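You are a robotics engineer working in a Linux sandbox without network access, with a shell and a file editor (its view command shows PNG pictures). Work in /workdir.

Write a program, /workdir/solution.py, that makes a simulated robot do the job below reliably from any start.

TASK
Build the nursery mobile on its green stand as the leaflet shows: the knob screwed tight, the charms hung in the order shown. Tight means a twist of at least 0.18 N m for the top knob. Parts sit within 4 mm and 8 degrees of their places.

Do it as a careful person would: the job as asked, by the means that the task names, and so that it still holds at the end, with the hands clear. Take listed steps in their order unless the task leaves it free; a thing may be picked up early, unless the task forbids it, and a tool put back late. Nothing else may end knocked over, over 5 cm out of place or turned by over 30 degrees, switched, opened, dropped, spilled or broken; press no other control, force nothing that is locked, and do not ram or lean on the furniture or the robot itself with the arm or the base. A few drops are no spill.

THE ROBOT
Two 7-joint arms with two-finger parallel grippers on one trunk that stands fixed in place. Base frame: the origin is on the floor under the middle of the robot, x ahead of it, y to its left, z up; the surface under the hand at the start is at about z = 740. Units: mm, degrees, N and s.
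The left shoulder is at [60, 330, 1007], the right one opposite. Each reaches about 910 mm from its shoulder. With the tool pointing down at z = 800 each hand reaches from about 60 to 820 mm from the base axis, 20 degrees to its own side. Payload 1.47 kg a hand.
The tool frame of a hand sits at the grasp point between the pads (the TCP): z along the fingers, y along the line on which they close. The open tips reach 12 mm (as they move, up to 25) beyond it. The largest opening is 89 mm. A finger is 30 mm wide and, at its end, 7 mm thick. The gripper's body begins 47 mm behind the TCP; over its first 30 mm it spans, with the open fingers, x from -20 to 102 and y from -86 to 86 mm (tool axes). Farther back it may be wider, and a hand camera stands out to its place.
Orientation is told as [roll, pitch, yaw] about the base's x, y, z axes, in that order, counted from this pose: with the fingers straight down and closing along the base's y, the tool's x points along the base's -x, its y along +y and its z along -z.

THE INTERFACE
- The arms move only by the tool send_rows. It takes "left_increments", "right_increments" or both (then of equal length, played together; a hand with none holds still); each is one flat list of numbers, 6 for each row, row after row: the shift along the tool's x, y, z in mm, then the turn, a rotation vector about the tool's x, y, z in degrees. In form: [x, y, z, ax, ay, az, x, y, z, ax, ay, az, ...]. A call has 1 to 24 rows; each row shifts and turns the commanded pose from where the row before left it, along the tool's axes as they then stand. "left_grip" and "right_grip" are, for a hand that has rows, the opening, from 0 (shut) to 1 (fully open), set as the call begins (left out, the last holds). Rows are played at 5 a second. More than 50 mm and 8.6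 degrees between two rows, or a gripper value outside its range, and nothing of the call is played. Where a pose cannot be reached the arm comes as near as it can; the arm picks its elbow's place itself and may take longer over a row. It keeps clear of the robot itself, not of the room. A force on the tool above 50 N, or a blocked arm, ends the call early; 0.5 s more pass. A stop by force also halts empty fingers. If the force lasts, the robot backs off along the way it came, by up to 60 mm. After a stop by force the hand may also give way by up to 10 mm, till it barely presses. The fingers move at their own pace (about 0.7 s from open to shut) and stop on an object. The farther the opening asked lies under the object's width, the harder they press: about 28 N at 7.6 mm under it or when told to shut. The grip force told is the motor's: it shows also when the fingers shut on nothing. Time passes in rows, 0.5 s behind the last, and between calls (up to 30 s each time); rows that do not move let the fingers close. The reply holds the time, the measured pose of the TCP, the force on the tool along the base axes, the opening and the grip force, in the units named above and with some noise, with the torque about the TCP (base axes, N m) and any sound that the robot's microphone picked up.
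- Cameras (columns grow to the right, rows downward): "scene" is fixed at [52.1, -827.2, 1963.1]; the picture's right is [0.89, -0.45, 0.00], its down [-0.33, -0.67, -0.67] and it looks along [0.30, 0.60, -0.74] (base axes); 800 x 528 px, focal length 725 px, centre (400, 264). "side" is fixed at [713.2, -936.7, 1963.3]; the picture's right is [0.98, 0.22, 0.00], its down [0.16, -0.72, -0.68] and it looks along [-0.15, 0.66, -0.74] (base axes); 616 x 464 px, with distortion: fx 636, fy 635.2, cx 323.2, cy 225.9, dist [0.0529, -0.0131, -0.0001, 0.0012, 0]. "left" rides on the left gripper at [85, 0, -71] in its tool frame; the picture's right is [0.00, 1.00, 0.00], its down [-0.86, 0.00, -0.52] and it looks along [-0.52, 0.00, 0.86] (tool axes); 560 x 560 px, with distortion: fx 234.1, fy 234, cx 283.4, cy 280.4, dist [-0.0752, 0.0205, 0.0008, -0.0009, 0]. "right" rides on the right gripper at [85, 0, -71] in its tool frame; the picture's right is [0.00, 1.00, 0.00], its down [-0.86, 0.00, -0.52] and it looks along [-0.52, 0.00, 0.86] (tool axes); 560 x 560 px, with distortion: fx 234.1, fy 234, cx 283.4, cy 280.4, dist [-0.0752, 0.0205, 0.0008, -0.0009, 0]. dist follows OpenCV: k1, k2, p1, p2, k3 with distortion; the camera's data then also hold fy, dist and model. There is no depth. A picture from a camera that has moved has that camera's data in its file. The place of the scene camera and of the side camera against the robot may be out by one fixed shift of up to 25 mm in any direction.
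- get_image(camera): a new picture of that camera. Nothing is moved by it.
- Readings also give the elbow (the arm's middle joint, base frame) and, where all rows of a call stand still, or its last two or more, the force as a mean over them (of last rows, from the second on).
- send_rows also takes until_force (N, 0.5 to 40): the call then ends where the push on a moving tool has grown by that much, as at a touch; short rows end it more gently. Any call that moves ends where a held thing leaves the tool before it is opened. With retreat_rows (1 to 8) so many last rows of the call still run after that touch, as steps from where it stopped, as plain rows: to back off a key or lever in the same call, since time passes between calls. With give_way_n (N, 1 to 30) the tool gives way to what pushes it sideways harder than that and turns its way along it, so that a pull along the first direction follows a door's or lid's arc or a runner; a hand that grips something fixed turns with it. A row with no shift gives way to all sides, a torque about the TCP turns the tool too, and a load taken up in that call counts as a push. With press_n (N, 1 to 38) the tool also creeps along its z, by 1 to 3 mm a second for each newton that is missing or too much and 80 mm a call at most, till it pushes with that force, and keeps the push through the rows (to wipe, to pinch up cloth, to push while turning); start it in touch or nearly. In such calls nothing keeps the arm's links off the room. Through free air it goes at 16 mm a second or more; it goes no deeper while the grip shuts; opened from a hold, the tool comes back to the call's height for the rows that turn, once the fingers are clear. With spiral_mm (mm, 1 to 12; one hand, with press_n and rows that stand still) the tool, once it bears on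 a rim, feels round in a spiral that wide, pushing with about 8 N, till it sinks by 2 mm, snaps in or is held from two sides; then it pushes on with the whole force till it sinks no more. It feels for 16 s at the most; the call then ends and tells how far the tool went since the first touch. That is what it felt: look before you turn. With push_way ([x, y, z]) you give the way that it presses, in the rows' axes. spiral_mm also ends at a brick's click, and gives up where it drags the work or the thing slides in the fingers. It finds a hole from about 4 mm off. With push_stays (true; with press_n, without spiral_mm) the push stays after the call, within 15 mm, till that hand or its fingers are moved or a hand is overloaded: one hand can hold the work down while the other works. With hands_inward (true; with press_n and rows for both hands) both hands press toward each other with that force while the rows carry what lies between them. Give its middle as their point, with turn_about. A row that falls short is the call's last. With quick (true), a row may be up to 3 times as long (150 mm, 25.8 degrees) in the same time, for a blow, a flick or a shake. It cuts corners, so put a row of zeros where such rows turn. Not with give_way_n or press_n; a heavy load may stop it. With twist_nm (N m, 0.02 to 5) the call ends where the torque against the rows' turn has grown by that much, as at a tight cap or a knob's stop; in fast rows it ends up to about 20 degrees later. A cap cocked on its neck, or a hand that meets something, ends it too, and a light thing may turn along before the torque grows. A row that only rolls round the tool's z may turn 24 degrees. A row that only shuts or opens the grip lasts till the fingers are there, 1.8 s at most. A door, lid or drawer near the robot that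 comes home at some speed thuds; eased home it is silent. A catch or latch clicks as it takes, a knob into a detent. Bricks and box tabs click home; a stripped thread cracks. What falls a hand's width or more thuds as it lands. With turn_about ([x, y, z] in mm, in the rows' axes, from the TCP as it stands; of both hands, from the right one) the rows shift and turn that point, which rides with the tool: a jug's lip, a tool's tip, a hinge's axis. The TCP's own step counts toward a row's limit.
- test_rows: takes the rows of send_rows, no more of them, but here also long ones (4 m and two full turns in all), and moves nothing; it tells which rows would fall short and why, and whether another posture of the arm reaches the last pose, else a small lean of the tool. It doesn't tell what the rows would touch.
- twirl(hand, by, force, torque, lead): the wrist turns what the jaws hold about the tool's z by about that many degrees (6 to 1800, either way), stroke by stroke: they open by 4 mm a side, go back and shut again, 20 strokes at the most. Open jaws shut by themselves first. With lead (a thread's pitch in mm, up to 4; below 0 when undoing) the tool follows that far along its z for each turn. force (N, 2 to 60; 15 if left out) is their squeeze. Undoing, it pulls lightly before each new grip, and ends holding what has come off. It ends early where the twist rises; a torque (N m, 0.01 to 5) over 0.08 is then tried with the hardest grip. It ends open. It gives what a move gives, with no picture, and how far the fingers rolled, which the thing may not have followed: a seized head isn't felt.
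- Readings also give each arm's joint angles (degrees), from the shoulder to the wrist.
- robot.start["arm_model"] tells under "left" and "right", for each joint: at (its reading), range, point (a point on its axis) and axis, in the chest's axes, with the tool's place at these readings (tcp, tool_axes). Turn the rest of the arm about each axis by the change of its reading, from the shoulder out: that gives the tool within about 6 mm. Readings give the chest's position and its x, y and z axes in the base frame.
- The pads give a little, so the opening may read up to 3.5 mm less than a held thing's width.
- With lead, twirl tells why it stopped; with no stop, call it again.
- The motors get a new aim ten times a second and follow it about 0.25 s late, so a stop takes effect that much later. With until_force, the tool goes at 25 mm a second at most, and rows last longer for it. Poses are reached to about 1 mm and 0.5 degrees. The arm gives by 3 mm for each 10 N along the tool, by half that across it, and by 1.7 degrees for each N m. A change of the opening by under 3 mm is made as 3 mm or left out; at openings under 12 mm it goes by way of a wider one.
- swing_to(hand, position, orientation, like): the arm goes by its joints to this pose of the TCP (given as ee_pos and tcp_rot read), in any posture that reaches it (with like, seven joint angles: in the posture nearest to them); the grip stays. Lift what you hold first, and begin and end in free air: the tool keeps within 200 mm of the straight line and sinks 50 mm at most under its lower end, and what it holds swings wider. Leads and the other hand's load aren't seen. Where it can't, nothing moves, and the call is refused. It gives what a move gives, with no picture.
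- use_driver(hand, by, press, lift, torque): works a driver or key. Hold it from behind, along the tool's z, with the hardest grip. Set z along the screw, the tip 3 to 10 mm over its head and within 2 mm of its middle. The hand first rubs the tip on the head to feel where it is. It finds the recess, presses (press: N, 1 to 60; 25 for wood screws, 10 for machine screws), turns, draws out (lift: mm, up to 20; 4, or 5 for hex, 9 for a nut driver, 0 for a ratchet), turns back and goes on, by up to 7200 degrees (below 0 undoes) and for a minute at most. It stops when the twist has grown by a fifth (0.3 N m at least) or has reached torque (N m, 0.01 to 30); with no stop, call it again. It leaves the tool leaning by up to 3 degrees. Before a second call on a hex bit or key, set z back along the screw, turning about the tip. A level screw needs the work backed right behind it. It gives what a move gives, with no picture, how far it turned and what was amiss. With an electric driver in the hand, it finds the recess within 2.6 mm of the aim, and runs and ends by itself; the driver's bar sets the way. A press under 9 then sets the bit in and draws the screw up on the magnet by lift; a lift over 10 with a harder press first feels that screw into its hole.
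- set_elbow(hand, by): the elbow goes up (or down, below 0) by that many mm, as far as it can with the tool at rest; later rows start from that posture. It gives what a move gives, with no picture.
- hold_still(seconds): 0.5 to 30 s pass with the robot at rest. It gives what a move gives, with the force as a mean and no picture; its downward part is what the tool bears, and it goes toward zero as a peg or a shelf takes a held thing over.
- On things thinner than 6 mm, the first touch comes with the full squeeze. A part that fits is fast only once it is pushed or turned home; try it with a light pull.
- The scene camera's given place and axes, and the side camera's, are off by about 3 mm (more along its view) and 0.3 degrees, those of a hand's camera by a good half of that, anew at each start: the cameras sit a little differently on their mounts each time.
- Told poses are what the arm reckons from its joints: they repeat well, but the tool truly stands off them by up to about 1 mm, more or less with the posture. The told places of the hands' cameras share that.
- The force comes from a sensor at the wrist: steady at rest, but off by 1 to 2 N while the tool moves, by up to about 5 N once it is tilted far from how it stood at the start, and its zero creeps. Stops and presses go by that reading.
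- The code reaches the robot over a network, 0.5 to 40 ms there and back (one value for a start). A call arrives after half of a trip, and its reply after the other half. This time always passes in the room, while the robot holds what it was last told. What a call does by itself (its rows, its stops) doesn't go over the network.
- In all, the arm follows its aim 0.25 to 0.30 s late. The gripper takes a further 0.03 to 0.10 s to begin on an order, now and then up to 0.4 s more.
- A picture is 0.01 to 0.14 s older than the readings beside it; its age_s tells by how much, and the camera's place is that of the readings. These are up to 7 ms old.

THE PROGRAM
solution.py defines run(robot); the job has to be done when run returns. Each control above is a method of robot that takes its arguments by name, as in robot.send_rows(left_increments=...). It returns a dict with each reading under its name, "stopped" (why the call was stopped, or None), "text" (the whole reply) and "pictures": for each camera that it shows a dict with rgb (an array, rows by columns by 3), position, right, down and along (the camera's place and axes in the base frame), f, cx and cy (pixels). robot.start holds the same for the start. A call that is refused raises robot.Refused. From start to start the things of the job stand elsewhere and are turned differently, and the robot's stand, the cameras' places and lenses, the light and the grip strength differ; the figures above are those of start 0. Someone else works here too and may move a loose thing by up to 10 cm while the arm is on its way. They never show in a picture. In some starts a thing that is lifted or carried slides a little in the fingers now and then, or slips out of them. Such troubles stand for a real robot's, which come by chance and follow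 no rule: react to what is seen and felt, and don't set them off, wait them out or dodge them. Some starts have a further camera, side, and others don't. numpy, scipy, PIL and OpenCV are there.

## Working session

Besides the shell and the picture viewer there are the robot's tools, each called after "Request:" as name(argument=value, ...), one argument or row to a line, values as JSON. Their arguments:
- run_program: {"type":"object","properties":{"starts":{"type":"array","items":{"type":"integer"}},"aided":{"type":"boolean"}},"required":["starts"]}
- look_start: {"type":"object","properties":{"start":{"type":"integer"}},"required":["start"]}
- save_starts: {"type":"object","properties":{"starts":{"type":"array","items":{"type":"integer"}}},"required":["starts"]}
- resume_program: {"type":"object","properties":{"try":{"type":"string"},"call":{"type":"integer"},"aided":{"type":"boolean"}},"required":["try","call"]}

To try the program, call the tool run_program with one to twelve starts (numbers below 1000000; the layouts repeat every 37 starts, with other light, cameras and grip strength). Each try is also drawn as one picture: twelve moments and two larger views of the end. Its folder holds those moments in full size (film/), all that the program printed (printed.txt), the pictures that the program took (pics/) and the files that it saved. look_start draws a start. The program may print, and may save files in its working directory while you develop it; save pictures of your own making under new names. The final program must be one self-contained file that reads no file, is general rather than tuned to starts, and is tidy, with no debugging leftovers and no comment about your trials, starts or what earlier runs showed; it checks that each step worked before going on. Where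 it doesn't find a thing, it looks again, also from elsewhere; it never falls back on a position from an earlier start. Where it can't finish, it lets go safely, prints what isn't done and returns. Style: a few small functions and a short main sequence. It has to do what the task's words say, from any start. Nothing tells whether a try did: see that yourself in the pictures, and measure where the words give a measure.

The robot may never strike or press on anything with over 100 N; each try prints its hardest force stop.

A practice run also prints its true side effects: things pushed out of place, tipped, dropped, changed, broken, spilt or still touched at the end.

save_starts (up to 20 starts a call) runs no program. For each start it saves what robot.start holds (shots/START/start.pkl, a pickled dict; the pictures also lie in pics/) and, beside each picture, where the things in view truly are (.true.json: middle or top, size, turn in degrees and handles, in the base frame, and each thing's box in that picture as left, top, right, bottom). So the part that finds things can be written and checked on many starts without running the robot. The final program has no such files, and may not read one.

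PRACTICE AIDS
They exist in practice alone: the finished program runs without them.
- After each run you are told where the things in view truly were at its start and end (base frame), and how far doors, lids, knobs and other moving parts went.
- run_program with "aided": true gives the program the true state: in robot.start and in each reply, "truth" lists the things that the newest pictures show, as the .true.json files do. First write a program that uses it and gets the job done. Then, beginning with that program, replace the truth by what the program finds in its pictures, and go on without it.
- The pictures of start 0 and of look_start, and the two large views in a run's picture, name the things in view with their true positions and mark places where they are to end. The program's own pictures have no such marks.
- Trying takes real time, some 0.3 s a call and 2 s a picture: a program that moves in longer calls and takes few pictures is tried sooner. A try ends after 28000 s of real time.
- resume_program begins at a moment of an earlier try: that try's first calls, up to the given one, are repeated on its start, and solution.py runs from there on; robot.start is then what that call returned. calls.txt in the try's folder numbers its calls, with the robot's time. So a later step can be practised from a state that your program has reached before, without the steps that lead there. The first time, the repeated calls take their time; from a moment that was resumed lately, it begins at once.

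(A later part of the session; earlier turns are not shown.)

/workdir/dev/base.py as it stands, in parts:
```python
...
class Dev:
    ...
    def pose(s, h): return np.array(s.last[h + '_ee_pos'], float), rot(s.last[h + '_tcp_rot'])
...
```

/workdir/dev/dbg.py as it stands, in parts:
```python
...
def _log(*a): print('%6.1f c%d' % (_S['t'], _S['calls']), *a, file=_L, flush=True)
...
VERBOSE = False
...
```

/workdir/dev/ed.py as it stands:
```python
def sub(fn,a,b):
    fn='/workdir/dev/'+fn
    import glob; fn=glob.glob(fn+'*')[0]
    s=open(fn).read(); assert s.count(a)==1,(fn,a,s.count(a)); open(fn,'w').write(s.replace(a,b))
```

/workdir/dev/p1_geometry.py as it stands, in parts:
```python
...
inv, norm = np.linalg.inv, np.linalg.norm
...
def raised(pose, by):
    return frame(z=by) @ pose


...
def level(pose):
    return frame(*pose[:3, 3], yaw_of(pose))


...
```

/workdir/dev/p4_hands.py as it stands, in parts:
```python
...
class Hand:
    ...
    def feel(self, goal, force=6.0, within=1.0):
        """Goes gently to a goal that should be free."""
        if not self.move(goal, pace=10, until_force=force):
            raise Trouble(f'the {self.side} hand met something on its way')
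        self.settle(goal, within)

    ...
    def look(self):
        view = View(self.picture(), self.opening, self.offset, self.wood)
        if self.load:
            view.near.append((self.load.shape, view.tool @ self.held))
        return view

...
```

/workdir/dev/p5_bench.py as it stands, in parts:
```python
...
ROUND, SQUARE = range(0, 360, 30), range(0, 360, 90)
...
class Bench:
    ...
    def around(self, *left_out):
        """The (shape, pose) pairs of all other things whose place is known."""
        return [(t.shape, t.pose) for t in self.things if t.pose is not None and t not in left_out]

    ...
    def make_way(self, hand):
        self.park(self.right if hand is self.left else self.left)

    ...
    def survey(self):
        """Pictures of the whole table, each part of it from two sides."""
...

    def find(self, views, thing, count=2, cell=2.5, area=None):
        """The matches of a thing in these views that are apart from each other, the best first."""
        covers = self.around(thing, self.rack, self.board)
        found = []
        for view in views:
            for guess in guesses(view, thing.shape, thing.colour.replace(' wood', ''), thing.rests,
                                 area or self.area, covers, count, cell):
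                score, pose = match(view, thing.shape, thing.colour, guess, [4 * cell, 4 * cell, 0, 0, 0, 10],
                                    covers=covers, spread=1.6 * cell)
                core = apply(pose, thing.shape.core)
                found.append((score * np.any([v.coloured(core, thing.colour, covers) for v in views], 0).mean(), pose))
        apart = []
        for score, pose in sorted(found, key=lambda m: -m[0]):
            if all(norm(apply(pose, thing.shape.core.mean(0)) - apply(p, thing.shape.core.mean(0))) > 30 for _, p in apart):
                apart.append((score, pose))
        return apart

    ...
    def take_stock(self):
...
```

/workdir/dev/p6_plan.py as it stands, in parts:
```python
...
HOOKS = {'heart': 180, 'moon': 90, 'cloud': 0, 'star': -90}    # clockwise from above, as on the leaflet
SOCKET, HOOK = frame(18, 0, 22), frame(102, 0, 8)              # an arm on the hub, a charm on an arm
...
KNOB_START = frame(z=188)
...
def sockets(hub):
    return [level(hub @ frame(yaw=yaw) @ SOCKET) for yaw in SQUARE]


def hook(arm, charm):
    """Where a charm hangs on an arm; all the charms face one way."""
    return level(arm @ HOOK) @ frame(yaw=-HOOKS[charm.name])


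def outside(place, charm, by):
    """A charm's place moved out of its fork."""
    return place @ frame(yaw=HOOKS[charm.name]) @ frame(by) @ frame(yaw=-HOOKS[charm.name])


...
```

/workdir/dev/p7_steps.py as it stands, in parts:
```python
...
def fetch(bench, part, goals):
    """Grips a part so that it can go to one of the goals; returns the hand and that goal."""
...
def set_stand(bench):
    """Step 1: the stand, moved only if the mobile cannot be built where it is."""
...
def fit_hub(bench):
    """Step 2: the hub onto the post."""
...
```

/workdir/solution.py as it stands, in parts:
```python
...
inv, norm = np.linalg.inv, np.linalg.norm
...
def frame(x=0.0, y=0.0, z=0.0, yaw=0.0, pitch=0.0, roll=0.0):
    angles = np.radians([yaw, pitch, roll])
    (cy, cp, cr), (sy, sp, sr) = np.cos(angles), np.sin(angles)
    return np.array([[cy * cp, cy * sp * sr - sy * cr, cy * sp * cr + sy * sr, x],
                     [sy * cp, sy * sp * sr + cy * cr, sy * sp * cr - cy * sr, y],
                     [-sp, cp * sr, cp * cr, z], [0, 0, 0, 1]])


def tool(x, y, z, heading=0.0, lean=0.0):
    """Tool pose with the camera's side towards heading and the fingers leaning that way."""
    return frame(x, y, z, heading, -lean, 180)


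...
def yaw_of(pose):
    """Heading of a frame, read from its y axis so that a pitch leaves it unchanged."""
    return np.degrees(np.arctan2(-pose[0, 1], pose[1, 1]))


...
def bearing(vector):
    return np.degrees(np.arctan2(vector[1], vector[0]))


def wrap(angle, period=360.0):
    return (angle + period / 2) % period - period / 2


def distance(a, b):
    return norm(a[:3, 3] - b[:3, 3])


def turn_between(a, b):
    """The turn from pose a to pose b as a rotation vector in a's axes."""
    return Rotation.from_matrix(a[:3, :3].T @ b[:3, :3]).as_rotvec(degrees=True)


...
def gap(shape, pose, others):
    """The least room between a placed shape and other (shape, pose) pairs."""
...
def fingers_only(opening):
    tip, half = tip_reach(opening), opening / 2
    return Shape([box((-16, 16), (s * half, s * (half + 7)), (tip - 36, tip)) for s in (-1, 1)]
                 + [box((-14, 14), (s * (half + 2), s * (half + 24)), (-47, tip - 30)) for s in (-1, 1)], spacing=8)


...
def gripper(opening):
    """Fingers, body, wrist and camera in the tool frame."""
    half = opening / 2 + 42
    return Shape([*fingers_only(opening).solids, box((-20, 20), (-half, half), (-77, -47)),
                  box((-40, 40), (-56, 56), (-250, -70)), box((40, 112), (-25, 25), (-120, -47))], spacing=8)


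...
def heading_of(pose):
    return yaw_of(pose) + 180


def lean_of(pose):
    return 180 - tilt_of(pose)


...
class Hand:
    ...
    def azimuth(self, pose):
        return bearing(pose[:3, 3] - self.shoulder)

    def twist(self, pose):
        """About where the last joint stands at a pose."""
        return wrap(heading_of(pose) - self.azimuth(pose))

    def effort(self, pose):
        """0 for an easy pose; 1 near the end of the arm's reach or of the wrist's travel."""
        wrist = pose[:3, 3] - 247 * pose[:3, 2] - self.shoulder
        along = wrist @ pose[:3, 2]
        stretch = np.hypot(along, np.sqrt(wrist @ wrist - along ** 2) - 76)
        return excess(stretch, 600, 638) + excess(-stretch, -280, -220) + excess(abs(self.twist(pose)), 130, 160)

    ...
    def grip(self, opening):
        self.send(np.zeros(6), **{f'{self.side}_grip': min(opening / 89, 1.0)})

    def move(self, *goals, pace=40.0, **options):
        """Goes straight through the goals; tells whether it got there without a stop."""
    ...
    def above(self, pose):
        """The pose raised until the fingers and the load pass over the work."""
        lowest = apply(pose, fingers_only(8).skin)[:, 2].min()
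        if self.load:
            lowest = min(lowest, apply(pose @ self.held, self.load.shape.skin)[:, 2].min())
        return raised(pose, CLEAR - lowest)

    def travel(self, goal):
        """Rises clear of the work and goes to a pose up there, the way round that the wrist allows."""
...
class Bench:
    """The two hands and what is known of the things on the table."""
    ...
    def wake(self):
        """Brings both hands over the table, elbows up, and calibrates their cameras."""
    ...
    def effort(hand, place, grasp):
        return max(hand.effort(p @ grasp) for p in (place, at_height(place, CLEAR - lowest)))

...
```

View /workdir/start0/pics/000_scene.png

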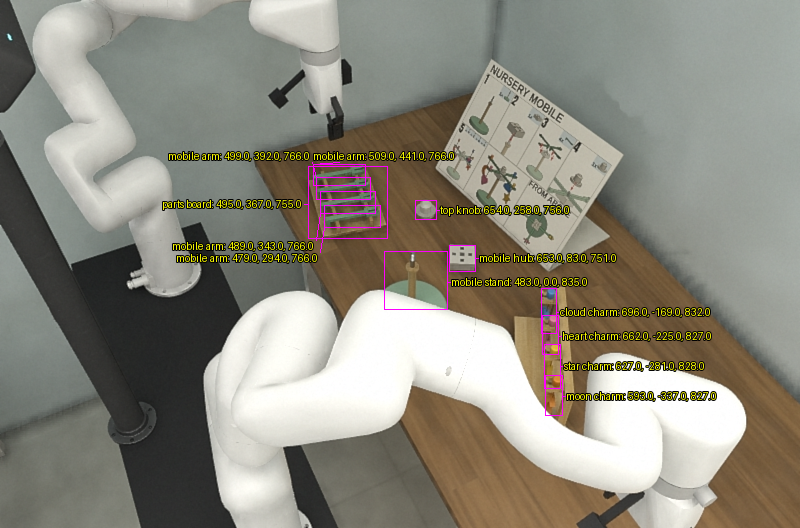

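```bash
cd /workdir; cat runs/014_start7/log.txt | cut -c1-210 | head -90; cat dev/base.py | head -120
```

```text
   4.3 c2     swing_to right  [ 509.9 -329.8 1090.4] F [0.0, -0.2, -0.2] w 88.7 J [  1 -17   0 119   0  64   0] 
   8.5 c4     swing_to left  [ 509.8  329.7 1089.9] F [-0.1, -0.2, 0.3] w 88.7 J [  1 -18  -1 119   0  63   0] 
  10.2 c6   calibrate left [-0.4  2.5 -0.4] 0.88
  12.2 c8   calibrate right [0.5 0.8 0. ] 0.87
  27.8 c22  stock stand [611  15 740   1] hub [447 -19 740  69] knob [764 111 740   0] arm [526 363 770   9] arm [518 412 770   9] arm [508 462 770   9] arm [500 511 770   9] heart [ 554 -214  865   12] moon [ 
  27.8 c22  plan stand [610.8  15.1 740.    1.4] left lean 0 twist 1 -> -1
  45.7 c25   refit #8 stand score 0.94 sup 0.94 [610.4  14.9 740.    1.4  -0.   -0. ] d [-0.3 -0.3  0.  -0.  -0.  -0. ]
  49.9 c29   refit #9 stand score 0.96 sup 0.96 [610.6  14.5 740.    1.4  -0.    0. ] d [ 0.1 -0.3 -0.   0.  -0.   0. ]
  60.5 c39   load #10 stand w 25.5 sup 0.86 d [-0.2  0.8 -6.3  0.1 -1.  -0.2]
  62.1 c40     send_rows left {'until_force': 9} [532.4  79.3 899.9] F [0.3, -0.6, -11.3] w 25.5 J [ 11  17  19 107  -7  57   4] stopped in row 5 (left hand): the force on the tool changed by as much as was ask
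  66.9 c45   refit #11 stand score 0.96 sup 0.96 [530.9  80.  739.2  -0.    0.   -0. ] d [ 0.3 -0.9 -0.8 -0.   0.  -0. ]
  66.9 c45  plan hub [446.7 -18.6 740.   68.5] left lean 0 twist -69 -> -43
  71.2 c48   refit #12 hub score 0.93 sup 0.93 [446.1 -19.1 740.   68.1  -0.   -0. ] d [-0.7  0.4  0.  -0.5 -0.  -0. ]
  79.7 c51   refit #13 hub score 1.00 sup 1.00 [445.8 -19.5 740.   68.4  -0.   -0. ] d [-0.4  0.2  0.   0.3 -0.  -0. ]
  89.2 c57   refit #14 stand score 0.91 sup 0.91 [532.   80.1 739.2  19.   -0.   -0. ] d [ 1.  -0.3  0.  -0.  -0.  -0. ]
  91.9 c60   load #15 hub w 56.1 sup 0.95 d [-0.   0.1  0.1  0.2 -0.4  0. ]
  99.6 c64     send_rows left {'until_force': 3.5} [532.   80.3 916.5] F [0.2, -0.3, 0.4] w 56.1 J [ 10  15  20 107  -6  58 -38] stopped in row 23 (left hand): the force on the tool changed by as much as was as
  99.6 c64   lower 0.9
 104.0 c69   refit #16 hub score 0.90 sup 0.90 [532.   80.5 890.   19.5   0.1   0.4] d [-0.  -0.2  0.8  0.5  0.1  0.4]
 104.0 c69  plan arm [526.  362.7 770.    9.3] left lean 0 twist 5 -> -39
 108.3 c72   refit #17 arm score 0.71 sup 0.71 [525.1 362.5 770.    9.1   0.    0. ] d [-0.9 -0.   0.  -0.2  0.   0. ]
 116.7 c76   refit #18 arm score 0.90 sup 0.90 [525.  362.1 770.    9.3   0.    0. ] d [-0.1 -0.4 -0.   0.2  0.   0. ]
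 129.9 c87   refit #19 hub score 0.85 sup 0.85 [531.8  80.2 890.1  19.5   0.2   0.3] d [-0.3 -0.2  0.1  0.   0.1 -0.1]
 133.6 c90   load #20 arm w 11.9 sup 0.80 d [ 0.7  0.  -0.2  0.3 -0.1  0.4]
 140.0 c95     send_rows left {'until_force': 3.5} [551.4  25.  929.5] F [0.6, -0.2, 1.1] w 11.9 J [ 16  24  19  93  -8  65 -34] stopped in row 12 (left hand): the force on the tool changed by as much as was as
 140.0 c95   lower -0.3
 144.6 c100   refit #21 arm score 0.95 sup 0.95 [538.4  62.1 911.9 -70.5   5.5   1.9] d [1.  0.1 0.2 0.1 5.1 2.1]
 144.6 c100  plan arm [517.9 412.1 770.    9.2] left lean 0 twist -1 -> -128
 148.4 c103   refit #22 arm score 0.75 sup 0.75 [516.9 411.9 770.    9.1  -0.    0. ] d [-1.  -0.1 -0.  -0.1 -0.   0. ]
 156.6 c107   refit #23 arm score 0.88 sup 0.88 [517.6 411.2 770.    9.4   0.    0. ] d [ 0.5 -0.8 -0.   0.2  0.  -0. ]
 169.5 c114   refit #24 hub score 0.86 sup 0.86 [531.2  80.1 890.3  19.5   0.3   2.6] d [-0.6  0.1  0.3  0.   0.2  2.3]
 174.0 c117   load #25 arm w 11.9 sup 0.88 d [-0.2 -0.2 -0.   0.1  0.1 -0.2]
 181.5 c122     send_rows left {'until_force': 3.5} [474.3  59.  930.6] F [-0.2, 0.0, 0.9] w 11.9 J [   8    7   26  115   -4   58 -125] stopped in row 13 (left hand): the force on the tool changed by as much a
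 181.5 c122   lower -0.6
 185.9 c127   refit #26 arm score 0.87 sup 0.87 [ 513.8   72.4  912.1 -159.1    5.5   -3.9] d [ 1.   0.4  0.3  1.5  5.2 -3.9]
 185.9 c127  plan arm [508.3 461.7 770.    9.3] left lean 0 twist -7 -> 43
 192.2 c130   refit #27 arm score 0.71 sup 0.71 [509.2 461.4 770.    9.1   0.    0. ] d [ 0.9 -0.5 -0.  -0.2  0.   0. ]
 199.9 c133   refit #28 arm score 0.91 sup 0.91 [509.6 460.7 770.    9.3   0.    0. ] d [ 0.2 -0.7 -0.   0.2  0.   0. ]
 212.5 c143   refit #29 hub score 0.94 sup 0.94 [531.4  80.1 890.2  21.   -2.6   2.7] d [ 0.2 -0.1 -0.2  1.6 -2.8  0.1]
 216.1 c146   load #30 arm w 11.9 sup 0.84 d [-0.2  0.1 -0.  -0.3  0.2  0.1]
 222.2 c151   lower -1.3
 226.3 c156   refit #31 arm score 0.92 sup 0.92 [548.6  85.8 912.   20.5   2.7   2. ] d [ 0.7  0.3  0.4 -0.7  2.6  1.9]
 226.3 c156  plan arm [500.  511.2 770.    9.3] left lean 0 twist -12 -> 134
 229.9 c159   refit #32 arm score 0.77 sup 0.77 [501.4 511.6 770.    9.3   0.    0. ] d [ 1.5  0.2 -0.   0.   0.   0. ]
 238.3 c163   refit #33 arm score 0.93 sup 0.93 [501.5 510.1 770.    9.3   0.    0. ] d [-0.1 -1.5 -0.   0.1  0.   0. ]
 249.8 c171   refit #34 hub score 0.90 sup 0.90 [531.7  79.2 889.1  20.6  -0.1  -0.2] d [-0.1 -1.  -1.  -0.5  2.4 -2.9]
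 255.0 c176   load #35 arm w 11.9 sup 0.84 d [1.2 0.1 1.3 0.4 7.6 0.5]
 261.1 c181     send_rows left {'until_force': 3.5} [512.4 131.5 934.5] F [-0.7, 0.1, 1.4] w 11.9 J [ 20  10   6 109  -7  66 140] stopped in row 12 (left hand): the force on the tool changed by as much as was a
 261.1 c181   lower 0.9
 265.5 c186   refit #36 arm score 0.81 sup 0.81 [525.2  96.2 911.8 110.7   3.7   1. ] d [ 0.3  0.5 -0.1 -0.   3.6  0.9]
 265.5 c186  plan knob [764.  111.5 740.    0.4] left lean 30 twist -43 -> -12
 271.8 c189   refit #37 knob score 0.83 sup 0.83 [762.6 110.2 740.    0.4  -0.    0. ] d [-1.4 -1.2  0.   0.  -0.  -0. ]
 279.9 c192   refit #38 knob score 0.93 sup 0.93 [761.9 109.5 740.    0.4  -0.    0. ] d [-0.7 -0.7  0.   0.  -0.   0. ]
 292.3 c202   refit #39 hub score 0.94 sup 0.94 [531.8  79.9 889.7  20.2  -0.8   0.6] d [ 0.3  0.7  0.5 -0.3 -0.7  0.8]
 296.6 c204     set_elbow left {'hand': 'left', 'by': 200} [ 525.9   74.7 1004. ] F [-0.5, -0.2, 0.6] w 27.5 J [-84 -12 119 108 -21  61  88] 
 298.0 c206   load #40 knob w 27.5 sup 0.86 d [ 0.1 -0.3  0.9 -0.  -0.2 -0.6]
 302.5 c211     send_rows left {'until_force': 3.5} [526.   74.5 966.2] F [0.2, -0.3, 1.1] w 27.5 J [-85 -16 119 112 -18  55  88] stopped in row 5 (left hand): the force on the tool changed by as much as was as
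 302.5 c211   lower 0.8
 309.1 c213     send_rows left {'until_force': 3.5} [532.4  87.  965.2] F [0.2, 0.3, 0.7] w 27.5 J [-55  57  93 111 -35  61 -51] stopped in row 8 (left hand): the force on the tool changed by as much as was ask
 314.4 c217     set_elbow left {'hand': 'left', 'by': 200} [596.3 124.3 995. ] F [-0.4, -0.3, 0.6] w 45.9 J [-16  20  31  95  21  66 -93] 
 314.4 c218   refit #41 knob score 0.84 sup 0.84 [531.6  79.3 927.6 -38.2   0.3  -0.1] d [ 0.2  0.1 -0.1  0.   0.2 -0. ]
 318.4 c221   refit #42 knob score 0.84 sup 0.84 [532.   79.1 928.  -38.2   0.2   0.1] d [ 0.4  0.1  0.4  0.  -0.1  0.1]
 363.3 c225     twirl left {'hand': 'left', 'by': 720, 'torque': 0.26, 'lead': 1.5} [531.8  79.3 959.1] F [-0.2, -0.1, 0.6] w 42.2 J [  -5   16   37  102  -11   66 -165] 
 421.3 c226     twirl left {'hand': 'left', 'by': 720, 'torque': 0.26, 'lead': 1.5} [531.8  78.9 956.6] F [-0.2, -0.2, 0.7] w 42.2 J [ 16  13  14 102  -5  65  10] 
 469.2 c227     twirl left {'hand': 'left', 'by': 720, 'torque': 0.26, 'lead': 1.5} [532.4  79.  955.6] F [-0.1, 0.0, 0.8] w 42.8 J [ 15  14  14 102  -5  65  -1] the twist at the wrist rose to the torque asked 
 472.4 c231   refit #43 knob score 0.78 sup 0.78 [531.7  79.2 920.7  20.3  -0.    0.2] d [ 0.1 -0.3  1.  -0.   0.8 -0.4]
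 472.4 c231  plan heart [ 554.5 -214.5  865.    12.2] right lean 15 twist -1 -> -27
 480.1 c235   refit #44 heart score 1.00 sup 1.00 [ 553.7 -214.7  865.    12.2    0.     0. ] d [-0.7 -0.1 -0.   0.   0.   0. ]
 483.8 c238   refit #45 heart score 1.00 sup 1.00 [ 553.2 -214.6  865.    12.2    0.     0. ] d [-0.5  0.2  0.   0.  -0.   0. ]
 501.0 c251   refit #46 hub score 0.95 sup 0.95 [532.   80.  890.   19.9  -0.   -0. ] d [ 0.3  0.   0.  -0.4 -0.  -0. ]
 501.0 c251   refit #46 arm score 0.78 sup 0.78 [ 514.9   73.8  912.  -159.7   -0.    -0. ] d [ 0.2  0.   0.   0.5 -0.  -0. ]
 507.9 c254   load #47 heart w 15.6 sup 0.74 d [ 0.8 -0.   0.9 -0.   0.1  0.3]
 515.2 c260     send_rows right {'until_force': 3.5} [413.8  37.1 953. ] F [0.3, -0.5, 0.2] w 15.6 J [ 17   0  31 124 -10  44  34] stopped in row 10 (right hand): the force on the tool changed by as much as was
 515.2 c260   lower 0.9
 519.0 c264   refit #48 heart score 0.85 sup 0.85 [418.3  38.9 920.4  20.3  -0.6   0.2] d [-0.8  0.8  0.4 -0.  -0.6  0.2]
 519.0 c264  plan moon [ 582.4 -343.5  865.    12.2] right lean 25 twist 14 -> -33
 523.0 c267   refit #49 moon score 1.00 sup 1.00 [ 581.  -344.   865.    12.2    0.     0. ] d [-1.5 -0.2 -0.   0.  -0.  -0. ]
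 527.0 c270   refit #50 moon score 1.00 sup 1.00 [ 580.8 -343.8  865.    12.2    0.     0. ] d [-0.2  0.3 -0.   0.   0.   0. ]
 539.9 c279   refit #51 hub score 0.98 sup 0.98 [532.5  79.8 890.   19.5   0.    0. ] d [ 0.4 -0.4  0.  -0.4  0.   0. ]
 539.9 c279   refit #51 arm score 0.99 sup 0.99 [526.3  97.  912.  110.6  -0.   -0. ] d [ 0.3  0.1  0.   1.1 -0.  -0. ]
 548.1 c283   load #52 moon w 15.6 sup 0.31 d [-0.2  0.1  0.2 -3.1 -0.3  0.7]
 554.9 c286     send_rows right {'until_force': 3.5} [485.1 190.8 952.1] F [0.4, -0.8, 0.7] w 15.6 J [ 31  29  28  92 -37  46  53] stopped in row 11 (right hand): the force on the tool changed by as much as was
 554.9 c286   lower -1.1
 558.3 c290   refit #53 moon score 1.00 sup 1.00 [490.7 192.8 920.2  20.6  -0.9   0.8] d [ 0.3  0.2  0.2 -0.  -0.9  0.8]
 558.3 c290  plan cloud [ 540.5 -150.   865.    12.2] left lean 35 twist 58 -> 38
 563.3 c292     set_elbow right {'hand': 'right', 'by': 200} [ 280.7 -419.8 1101. ] F [0.5, -0.4, -0.5] w 33.7 J [-21 -46  -1 132  -1  94 -22] 
 568.7 c295     set_elbow left {'hand': 'left', 'by': 200} [453.4 -86.5 994.3] F [-0.1, 0.3, 0.9] w 37.7 J [-69 -18 120 109 -22  49  79] 
 568.7 c296   refit #54 cloud score 1.00 sup 1.00 [ 540.  -149.8  865.    12.2    0.     0. ] d [-0.4  0.2 -0.  -0.  -0.   0. ]
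 571.4 c298     set_elbow left {'hand': 'left', 'by': 200} [ 530.  -152.   994.3] F [0.0, 0.3, 0.8] w 37.7 J [-107  -31  155   82  -23   56   76] 
 573.1 c300   refit #55 cloud score 1.00 sup 1.00 [ 540.1 -149.2  865.    12.2    0.     0. ] d [ 0.2  0.6  0.   0.  -0.   0. ]
import numpy as np, cv2, pickle
from scipy.spatial.transform import Rotation as Rot
R0 = np.diag([-1.0, 1.0, -1.0])
def rot(rpy): return Rot.from_euler('xyz', rpy, degrees=True).as_matrix() @ R0
def down(yaw): return rot([0, 0, yaw])
def rpy(R): return Rot.from_matrix(R @ R0).as_euler('xyz', degrees=True)
def vec(a): return np.array([np.cos(np.radians(a)), np.sin(np.radians(a)), 0.0])
UP = np.array([0, 0, 1.0])
CAM = np.array([85.0, 0, -71]); ALONG = np.array([-0.517, 0, 0.856])
class Dev:
    def __init__(s, robot):
        s.r = robot; s.last = robot.start; s.T = {}; s.note(robot.start); s.n = 0; s.shots = []
    def note(s, rep):
        if 'left_ee_pos' in rep or 'right_ee_pos' in rep: s.last = {**s.last, **rep}
        t = rep.get('truth')
        if t:
            if isinstance(t, dict): t = t.get('things', t)
            arms = [x for x in t if x['name'] == 'mobile arm']
            for x in t: s.T[x['name']] = x
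            if arms: s.T['arms'] = arms
        return rep
    def pose(s, h): return np.array(s.last[h + '_ee_pos'], float), rot(s.last[h + '_tcp_rot'])
    def rows(s, p, R, p1, R1, step=40, turn=8):
        rv = Rot.from_matrix(R.T @ R1).as_rotvec(degrees=True)
        n = int(max(1, np.ceil(np.linalg.norm(p1 - p) / step), np.ceil(np.linalg.norm(rv) / turn)))
        out = []
        for i in range(n):
            Ri = R @ Rot.from_rotvec(rv * i / n, degrees=True).as_matrix()
            out.append(list(Ri.T @ (p1 - p) / n) + list(rv / n))
        return out
    def send(s, h, rows, grip=None, **k):
        for i in range(0, len(rows), 24):
            a = {h + '_increments': [float(v) for r in rows[i:i + 24] for v in r]}
            if grip is not None: a[h + '_grip'] = float(grip)
            rep = s.note(s.r.send_rows(**a, **k))
            if rep['stopped']: print('STOP', rep['stopped'][:110]); break
        return rep
    def go(s, h, p1, R1=None, step=40, turn=8, grip=None, **k):
        p, R = s.pose(h)
        R1 = R if R1 is None else R1
        p1 = np.array(p1, float)
        rep = s.send(h, s.rows(p, R, p1, R1, step, turn), grip, **k)
        p, R = s.pose(h)
        if k or rep['stopped'] or np.abs(p - p1).max() > 2: print('go', h, p1.round(1), 'err', (p - p1).round(1), 'F', rep[h + '_contact_force'], 'J', np.round(rep[h + '_joint angles']), 't', rep['time_s'])
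        return rep
    def swing(s, h, p1, R1, like=None):
        k = {} if like is None else dict(like=like)
        try:
            rep = s.note(s.r.swing_to(hand=h, position=[float(v) for v in p1], orientation=[float(v) for v in rpy(R1)], **k))
        except s.r.Refused as e:
            print('refused', e); return None
        p, R = s.pose(h)
        print('swing', h, np.round(p1, 1), rpy(R1).round(1), 'err', (p - p1).round(1), 'J', np.round(rep[h + '_joint angles']), 't', rep['time_s'], rep['stopped'])
        return rep
    def pic(s, h, name):
        rep = s.note(s.r.get_image(camera=h))
        P = rep['pictures'][h]
        s.shots.append(dict(name=name, pic=P, truth=rep.get('truth'), read={k: v for k, v in s.last.items() if k not in ('pictures', 'truth')}))
        return P
    def save(s):
        pickle.dump(s.shots, open('shots.pkl', 'wb'))
    def view(s, h, target, R, dist, name, swing=False):
        p = np.array(target, float) - R @ (CAM + ALONG * dist)
        if swing:
            if s.swing(h, p, R) is None: return
        else: s.go(h, p, R)
        return s.pic(h, name)
class Kin:
    def __init__(s, start, h):
        m = start['arm_model'][h]
        C = np.array(start['chest axes'], float).T; c = np.array(start['chest position'], float)
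        s.at = np.array(m['at']); s.lim = np.array(m['range'])
        s.pt = np.array(m['point']) @ C.T + c
        s.ax = np.array(m['axis']) @ C.T; s.ax /= np.linalg.norm(s.ax, axis=1)[:, None]
        s.tcp = C @ m['tcp'] + c; s.R = Rot.from_matrix(C @ np.array(m['tool_axes']).T).as_matrix()
        s.side = 1 if h == 'left' else -1
    def fk(s, q):
        M = Rot.from_rotvec(s.ax * (np.array(q) - s.at)[:, None], degrees=True).as_matrix()
        R = np.eye(3); t = np.zeros(3); P = []; A = []
        for i in range(7):
            P.append(R @ s.pt[i] + t); A.append(R @ s.ax[i])
            t = t + R @ (s.pt[i] - M[i] @ s.pt[i]); R = R @ M[i]
        return R @ s.tcp + t, R @ s.R, np.array(P), np.array(A)
    def ik(s, p, R, q3=0.0, q0=None):
        d = np.array(p) - s.pt[0]; az = np.degrees(np.arctan2(d[1], d[0]))
        q = np.array([-s.side * az - q3, 10, q3, 95, 0, 75, 0.0]) if q0 is None else np.array(q0, float)
        if q0 is None:
            Rq = s.fk(q)[1]; a = s.fk(q)[3][6]
            q[6] = np.degrees(np.arctan2(np.cross(Rq[:, 1], R[:, 1]) @ a, Rq[:, 1] @ R[:, 1]))
        for it in range(60):
            pq, Rq, P, A = s.fk(q)
            e = np.r_[p - pq, 200 * Rot.from_matrix(R @ Rq.T).as_rotvec()]
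            if np.linalg.norm(e) < 0.2: return q
            J = np.vstack([np.cross(A, pq - P).T, 200 * A.T]); J[:, 2] = 0
            dq = np.degrees(J.T @ np.linalg.solve(J @ J.T + 100 * np.eye(6), e))
            q += dq * min(1, 20 / np.abs(dq).max())
        return None
def tool(head, tilt=0): return rot([0, tilt, head + 180])
def wrap(a): return (a + 180) % 360 - 180
class Dev2(Dev):
    def __init__(s, robot):
        Dev.__init__(s, robot)
        st = robot.start
        if 'arm_model' not in st: st = pickle.load(open('/workdir/shots/%d/start.pkl' % START, 'rb'))
        s.K = {h: Kin(st, h) for h in ('left', 'right')}
    def jump(s, h, p, R):
        q = s.K[h].ik(np.array(p, float), R)
        return s.swing(h, p, R, None if q is None else [float(v) for v in q])
    def grip(s, h, w):
        rep = s.send(h, [[0] * 6], grip=w / 89)
        print('grip', h, w, rep[h + '_gripper_width'], rep[h + '_finger_force'], rep[h + '_contact_force'], rep['time_s'])
    def still(s, h, t=0.6):
        rep = s.note(s.r.hold_still(seconds=t)); print('still', rep[h + '_ee_pos'], rep[h + '_contact_force'], rep[h + '_torque'])
    def tell(s, *names):
        for n in names:
            for x in s.last.get('truth', []):
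                if x['name'] == n and (n != 'mobile arm' or x['centre'][2] > 780): print('   truth', n, x['centre'], x['yaw'], x['tilt'], x['foot_top_z'])
    def say(s, rep):
        print('  |', ' | '.join(l for l in rep['text'].split('\n') if not l.startswith(('right_', 'chest', 'left_elbow', 'left_joint', 'left joints', 'left_tcp'))))
    def settle(s, h, p, R):
```

```bash
cd /workdir; cp -r dev dev_v1; cat > tmp/e1.py <<'E'
import sys; sys.path.insert(0,'/workdir/dev')
from ed import sub
sub('p4','''    return yaw_of(pose) + 180
''','''    """Where the camera's side of the tool points once the tool is swung upright."""
    return bearing((pose[0, 0] - pose[1, 1], pose[1, 0] + pose[0, 1]))
''')
sub('p1','''def apply(pose''','''def aimed(point, direction):
    """A pose at a point with its z along a direction."""
    return frame(*point, bearing(direction), np.degrees(np.arctan2(norm(direction[:2]), direction[2])))


def apply(pose''')
sub('p4','''        return wrap(heading_of(pose) - self.azimuth(pose))
''','''        azimuth = self.azimuth(pose)
        sideways = np.degrees(np.arcsin(np.clip(pose[:3, 2] @ frame(yaw=azimuth)[:3, 1], -1, 1)))
        return wrap(heading_of(pose) - azimuth + 0.9 * sideways)

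    def rolled(self, pose, twist):
        """The pose turned about the tool's z until the last joint stands at this twist."""
        return pose @ frame(yaw=self.twist(pose) - twist)
''')
sub('p4','''        lowest = apply(pose, fingers_only(8).skin)[:, 2].min()''','''        lowest = apply(pose, gripper(round(self.opening)).skin)[:, 2].min()''')
sub('p4','''        middle = (self.pose + goal) / 2
        heading = self.azimuth(middle) + (self.twist(self.pose) + self.twist(goal)) / 2
        self.move(tool(*middle[:3, 3], heading, (lean_of(self.pose) + lean_of(goal)) / 2), goal)
''','''        middle = (self.pose + goal) / 2
        middle = self.rolled(aimed(middle[:3, 3], middle[:3, 2]), (self.twist(self.pose) + self.twist(goal)) / 2)
        self.move(max(middle, self.above(middle), key=lambda pose: pose[2, 3]), goal)
''')
E
python3 tmp/e1.py
cat > dev/x_hand.py <<'E'

def _run(robot):
    global VERBOSE
    b = Bench(robot); b.wake()
    L, R = b.hands
    def rep(h, goal, tag):
        r = robot.hold_still(seconds=0.5)
        _log(tag, h.side, 'err %.1f %.1f' % (distance(h.pose, goal), norm(turn_between(h.pose, goal))), 'J', np.round(r[h.side + '_joint angles']).astype(int), 'twist %.0f' % h.twist(goal), 'eff %.1f' % h.effort(goal), 'elbow', h.elbow, 'F', r[h.side + '_contact_force'])
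    L.grip(12); R.grip(34)
    for side, fwd, tl, tr, dx in ((90, 0, 0, 0, 38), (90, 0, 90, -90, 38), (60, 0, 90, 90, 38), (70, 30, -130, 130, 38), (45, 20, 140, -140, 45), (45, 0, -90, 90, 45), (80, 0, 140, 140, 30)):
        s, f = np.radians([side, fwd])
        zl = np.array([np.cos(s) * np.sin(f), -np.sin(s), -np.cos(s) * np.cos(f)]); zr = zl * (1, -1, 1)
        c = np.array([540, 0, 1060.])
        gl = L.rolled(aimed(c - 20 * zl + (0, 0, dx / 2), zl), tl); gr = R.rolled(aimed(c - 20 * zr - (0, 0, dx / 2), zr), tr)
        _log('case', side, fwd, tl, tr, 'gap %.0f' % gap(gripper(12), gl, [(gripper(34), gr)]))
        try:
            L.travel(gl); rep(L, gl, ' A')
            R.travel(gr @ frame(z=-90)); rep(R, gr @ frame(z=-90), ' B0')
            R.move(gr, pace=10, until_force=6); rep(R, gr, ' B1')
        except Trouble: pass
        R.move(R.pose @ frame(z=-90)); L.move(L.pose @ frame(z=-60))
        for h in (R, L):
            try: h.travel(tool(510, 300 * h.sign, 1090))
            except Trouble: pass
            rep(h, tool(510, 300 * h.sign, 1090), ' home')
E
cat > mkx.sh <<'E'
#!/bin/sh
cd /workdir; cat dev/p[1-9]_*.py dev/dbg.py dev/x_$1.py > solution.py; python3 -m py_compile solution.py
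E
chmod +x mkx.sh; ./mkx.sh hand
```

```text
(no output)
```

Request:
run_program(
  starts=[0],
)

```text
start 0: the program ran to its end; ended at 210 s after 96 calls; force stops 0; side effects: none; picture: runs/015_start0/film.png
truly, at the start (base frame, mm): mobile stand middle [483.0, 0.0, 835.0], turned 163.0 degrees; mobile hub middle [653.0, 83.0, 751.0], turned 61.0 degrees; mobile arm middle [509.0, 441.0, 766.0], turned -12.0 degrees; mobile arm middle [499.0, 392.0, 766.0], turned -12.0 degrees; mobile arm middle [489.0, 343.0, 766.0], turned -12.0 degrees; mobile arm middle [479.0, 294.0, 766.0], turned -12.0 degrees; star charm middle [627.0, -281.0, 828.0], turned -121.0 degrees; cloud charm middle [696.0, -169.0, 832.0], turned -121.0 degrees; moon charm middle [593.0, -337.0, 827.0], turned -121.0 degrees; heart charm middle [662.0, -225.0, 827.0], turned -121.0 degrees; top knob middle [654.0, 258.0, 756.0], turned 136.0 degrees; end knob middle [460.0, -726.0, 761.0], turned 28.0 degrees; parts board middle [495.0, 367.0, 755.0], turned -102.0 degrees; ribbon rod middle [575.0, -759.0, 766.0], turned 90.0 degrees; knob rest middle [460.0, -760.0, 747.0], turned -90.0 degrees; ribbon rod middle [645.0, -759.0, 766.0], turned 90.0 degrees
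truly, at the end (base frame, mm): mobile stand middle [483.0, 0.0, 835.0], turned 163.0 degrees; mobile hub middle [653.0, 83.0, 751.0], turned 61.0 degrees; mobile arm middle [509.0, 441.0, 766.0], turned -12.0 degrees; mobile arm middle [499.0, 392.0, 766.0], turned -12.0 degrees; mobile arm middle [489.0, 343.0, 766.0], turned -12.0 degrees; mobile arm middle [479.0, 294.0, 766.0], turned -12.0 degrees; star charm middle [627.0, -281.0, 828.0], turned -121.0 degrees; cloud charm middle [696.0, -169.0, 832.0], turned -121.0 degrees; moon charm middle [593.0, -337.0, 827.0], turned -121.0 degrees; heart charm middle [662.0, -225.0, 827.0], turned -121.0 degrees; top knob middle [654.0, 258.0, 756.0], turned 136.0 degrees; charm stand middle [636.0, -248.0, 804.0], turned 149.0 degrees; parts board middle [495.0, 367.0, 755.0], turned -102.0 degrees
```

```bash
cd /workdir; grep -v hold_still runs/015_start0/log.txt | cut -c1-220
```

```text
   4.3 c2     swing_to right  [ 510.2 -330.  1090.3] F [0.1, 0.4, 0.2] w 88.7 J [  1 -18  -1 119   0  63   0] 
   8.8 c4     swing_to left  [ 510.1  330.4 1090. ] F [-0.1, -0.3, -0.1] w 88.7 J [  0 -18   0 119   0  63   0] 
  10.6 c6   calibrate left [ 1.6  0.9 -1.7] 0.84
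  12.6 c8   calibrate right [ 3.8  1.6 -2.7] 0.89
  15.2 c10 case 90 0 0 0 gap -1
  20.0 c12  A left err 1.0 0.4 J [ 34  13 -28 118  99  89 -20] twist 0 eff 0.0 elbow [ 165.9  288.  1282. ] F [0.2, 0.1, -0.1]
  24.6 c14  B0 right err 1.4 0.2 J [ 29  18 -36 119  94 102 -26] twist 16 eff 0.0 elbow [ 190.1 -293.1 1271.9] F [0.5, -0.1, -0.3]
  29.8 c16  B1 right err 1.7 0.3 J [ 35  17 -30 119 101  91 -25] twist 0 eff 0.0 elbow [ 182.1 -276.1 1272.9] F [0.3, -2.3, -1.9]
  36.1 c20  home right err 0.8 0.4 J [ 34  -6 -29 102  -2  83   6] twist -4 eff 0.0 elbow [  87.1 -342.  1302.9] F [0.0, 0.2, -0.1]
  40.3 c22  home left err 1.3 0.2 J [ 31  -6 -26 102  -2  83   6] twist 4 eff 0.0 elbow [  87.   339.9 1303.1] F [-0.1, -0.2, 0.2]
  40.3 c22 case 90 0 90 -90 gap 4
  45.5 c24  A left err 1.0 0.2 J [ 34  13 -28 117  99  89  69] twist 90 eff 0.0 elbow [ 166.8  287.  1281.1] F [0.0, -0.2, -0.2]
  50.9 c26  B0 right err 1.3 0.4 J [ 27  18 -34 119  93 101  64] twist -74 eff 0.0 elbow [ 188.8 -297.  1273.1] F [0.3, 0.0, -0.5]
  56.0 c28  B1 right err 0.4 0.2 J [ 33  17 -28 118 100  91  65] twist -90 eff 0.0 elbow [ 184.1 -278.  1272.9] F [0.6, 0.1, -0.4]
  64.4 c33  home right err 1.0 0.2 J [ 35  -6 -29 103  -3  83   7] twist -4 eff 0.0 elbow [  87.  -343.1 1303.1] F [0.0, 0.2, 0.1]
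  69.6 c35  home left err 0.6 0.3 J [ 33  -6 -27 102  -2  83   6] twist 4 eff 0.0 elbow [  88.  341. 1303.] F [-0.1, 0.0, 0.0]
  69.6 c35 case 60 0 90 90 gap 3
  74.2 c37  A left err 1.7 0.2 J [ 34   5 -20 109  68  68  84] twist 90 eff 0.0 elbow [ 132.   302.9 1295.1] F [0.3, -0.3, -0.2]
  78.7 c39  B0 right err 1.0 0.2 J [ 39   2 -35 110  64  77 -99] twist 101 eff 0.0 elbow [ 123.  -318.  1298.2] F [0.3, 0.1, -0.1]
  83.9 c41  B1 right err 2.5 0.1 J [  43    7  -30  112   71   67 -102] twist 90 eff 0.0 elbow [ 137.8 -291.9 1292.1] F [0.2, 0.0, -0.2]
  90.4 c45  home right err 0.8 0.4 J [ 30  -6 -25 102  -3  83   6] twist -4 eff 0.0 elbow [  87.9 -339.2 1303. ] F [-0.1, 0.4, 0.3]
  95.0 c47  home left err 1.4 0.5 J [ 28  -6 -22 103  -2  82   5] twist 4 eff 0.0 elbow [  86.2  339.1 1302.9] F [0.5, -0.4, 0.4]
  95.0 c47 case 70 30 -130 130 gap -2
 100.6 c49  A left err 1.7 0.5 J [  53   -1  -38  122   88   59 -160] twist -130 eff 0.0 elbow [ 108.1  319.  1300. ] F [0.0, -0.4, 0.1]
 106.1 c51     set_elbow right {'hand': 'right', 'by': 200} [ 520.9 -102.2 1074.3] F [0.3, 0.4, -0.3] w 34.0 J [  66  -11  -60  128   76   61 -162] 
 107.1 c52  B0 right err 1.4 0.3 J [  67  -11  -60  128   76   61 -162] twist 143 eff 0.2 elbow [  89.9 -374.3 1299.9] F [0.5, 0.2, -0.5]
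 111.4 c53     send_rows right {'until_force': 6} [ 536.3  -25.9 1049.2] F [1.3, 0.5, 0.1] w 34.0 J [  70    3  -56  124   91   63 -166] stopped in row 9 (right hand): the force on the tool changed by as much as was aske
 112.4 c54  B1 right err 7.5 0.1 J [  70    3  -56  124   91   62 -166] twist 130 eff 0.0 elbow [ 117.1 -303.1 1298. ] F [2.5, 0.1, 1.5]
 120.3 c58  home right err 0.7 0.3 J [ 28  -6 -22 102  -2  83   6] twist -4 eff 0.0 elbow [  86.9 -339.  1302.9] F [0.2, 0.4, 0.0]
 125.7 c60  home left err 1.1 0.2 J [ 22  -6 -18 102  -2  83   5] twist 4 eff 0.0 elbow [  85.9  336.1 1303. ] F [0.3, -0.4, 0.1]
 125.7 c60 case 45 20 140 -140 gap -2
 130.9 c62  A left err 1.8 0.3 J [ 28  -5  -3 117  52  44 124] twist 140 eff 0.1 elbow [  86.1  319.1 1302.9] F [-0.1, -0.1, 0.0]
 136.1 c64  B0 right err 1.4 0.3 J [ 31 -14 -13 123  48  49 122] twist -133 eff 0.0 elbow [  48.8 -350.1 1304. ] F [0.2, 0.1, -0.4]
 141.3 c66  B1 right err 0.9 0.4 J [ 35  -2 -10 120  57  40 117] twist -140 eff 0.1 elbow [  96.9 -315.2 1302. ] F [-0.5, -1.5, -1.9]
 148.8 c70  home right err 0.2 0.4 J [ 27  -5 -22 102  -2  83   6] twist -4 eff 0.0 elbow [  87.2 -338.3 1303. ] F [0.0, 0.5, -0.1]
 154.0 c72  home left err 0.9 0.2 J [ 25  -6 -20 103  -2  83   6] twist 4 eff 0.0 elbow [  86.  338. 1303.] F [0.3, -0.4, 0.1]
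 154.0 c72 case 45 0 -90 90 gap -5
 158.4 c74  A left err 0.9 0.2 J [ 32   5 -14 102  49  66 -90] twist -90 eff 0.0 elbow [ 131.2  300.  1295.2] F [0.2, -0.1, 0.0]
 162.8 c76  B0 right err 1.0 0.4 J [ 32   2 -21 102  47  73 -94] twist 98 eff 0.0 elbow [ 119.1 -315.1 1298.1] F [0.3, 0.2, -0.2]
 168.1 c78  B1 right err 0.9 0.4 J [ 36   6 -17 107  52  61 -96] twist 90 eff 0.0 elbow [ 134.9 -295.  1292.9] F [0.2, 0.1, -0.2]
 174.7 c82  home right err 1.1 0.4 J [ 22  -5 -18 102  -1  83   5] twist -4 eff 0.0 elbow [  87.  -336.1 1303. ] F [0.3, 0.1, 0.1]
 179.1 c84  home left err 1.6 0.2 J [ 20  -5 -16 102  -2  83   5] twist 4 eff 0.0 elbow [  87.1  335.  1302.8] F [0.1, -0.2, 0.1]
 179.1 c84 case 80 0 140 140 gap -3
 185.3 c86  A left err 1.5 0.4 J [ 20   9 -11 115  88  77 125] twist 140 eff 0.1 elbow [ 152.9  306.1 1288.8] F [0.2, 0.2, 0.1]
 190.9 c88  B0 right err 0.4 0.3 J [  24   10  -28  117   84   89 -159] twist 155 eff 0.7 elbow [ 156.  -312.8 1288.1] F [0.6, 0.2, -0.5]
 195.2 c89     send_rows right {'until_force': 6} [ 540.9  -29.3 1049.9] F [0.6, 0.2, -0.7] w 34.0 J [  34   12  -27  117   91   81 -159] stopped in row 9 (right hand): the force on the tool changed by as much as was ask
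 196.2 c90  B1 right err 9.8 0.5 J [  34   12  -27  117   91   81 -159] twist 140 eff 0.1 elbow [ 162.  -291.2 1284. ] F [0.8, -0.3, -0.7]
 203.8 c94  home right err 1.4 0.5 J [ 21  -6 -16 102  -2  82   5] twist -4 eff 0.0 elbow [  86.2 -336.  1303. ] F [0.1, 0.3, 0.1]
 209.9 c96  home left err 1.0 0.3 J [ 16  -5 -12 102  -1  83   4] twist 4 eff 0.0 elbow [  86.   333.2 1304. ] F [0.1, -0.6, 0.1]
 209.9 c96 END
 209.9 c96 cpu 1 s, 2 pictures, elbow y 468
```

```bash
cd /workdir; cat > tmp/e2.py <<'E'
import sys; sys.path.insert(0,'/workdir/dev')
from ed import sub
sub('p5','''    def find(self, views, thing, count''','''    def look_around(self, spot):
        """Nearer pictures of one spot of the table, from as many sides as a free hand can get to."""
        hand = min(self.hands, key=lambda h: norm(spot - h.shoulder) + 1000 * bool(h.load))
        self.make_way(hand)
        views = []
        for side in SQUARE:
            pose = frame(*spot[:2], 0, hand.azimuth(frame(*spot))) @ frame(yaw=side + 45) @ frame(130, yaw=-side - 45)
            pose = pose @ tool(-64, 0, 1030, 0, 15)
            if hand.effort(pose) < 1 and gap(gripper(89), pose, self.around()) > 15:
                hand.travel(pose)
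                views.append(hand.look())
        return views

    def find(self, views, thing, count''')
E
python3 tmp/e2.py
cat > dev/x_drop.py <<'E'

def _run(robot):
    b = Bench(robot); b.wake(); b.take_stock()
    rng = np.random.default_rng(int(b.stand.pose[0, 3] * 7))
    index = []
    def drop(part, goals, share, low=False):
        start = part.pose
        try:
            hand, goal = fetch(b, part, goals)
            if part in b.charms:
                lifted = raised(hand.pose @ hand.held, 8); hand.feel(lifted @ inv(hand.held)); hand.feel(lifted @ frame(-34) @ inv(hand.held))
            p0 = hand.above(hand.pose); p1 = hand.above(goal @ inv(hand.held))
            p = p1.copy() if share > .5 else p0.copy(); p[:2, 3] = p0[:2, 3] + share * (p1 - p0)[:2, 3]
            hand.travel(p)
            if low: hand.move(raised(p, -25))
            spot = (hand.pose @ hand.held @ frame(*part.shape.core.mean(0)))[:3, 3]; hand.load = None
            hand.grip(89)
        except Trouble as t:
            hand = min(b.hands, key=lambda h: norm(h.pose[:2, 3] - start[:2, 3])); hand.load = None
            spot = hand.pose[:3, 3]; hand.grip(89); hand.travel(hand.above(hand.pose))
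        part.pose = None
        robot.hold_still(seconds=2)
        n = len(_shots); b.look_around(spot); index.append((part.name, spot, n, len(_shots)))
        _pk.dump(index, open('index.pkl', 'wb'))
    try:
        set_stand(b); fit_hub(b)
    except Trouble:
        return
    arms = sorted(b.arms, key=lambda a: distance(a.pose, b.hub.pose))
    ss = sorted(sockets(b.hub.pose), key=lambda s: -distance(s, b.board.pose))
    drop(arms[0], [ss[rng.integers(4)]], 1.0, True)
    drop(arms[1], [ss[3]], rng.uniform(.3, .6))
    drop(arms[3], [ss[3]], 0.0)
    drop(b.knob, [b.stand.pose @ KNOB_START @ frame(yaw=y) for y in ROUND], rng.choice([0, .5, 1]))
    for c, share in zip(b.charms, rng.permutation([0, .3, .6, 1])):
        drop(c, [outside(hook(level(b.hub.pose) @ frame(yaw=HOOKS[c.name]) @ SOCKET, c), c, 20)], share)
    n = len(_shots); b.survey(); index.append(('survey', None, n, len(_shots)))
    _pk.dump(index, open('index.pkl', 'wb'))
E
./mkx.sh drop
```

```text
(no output)
```

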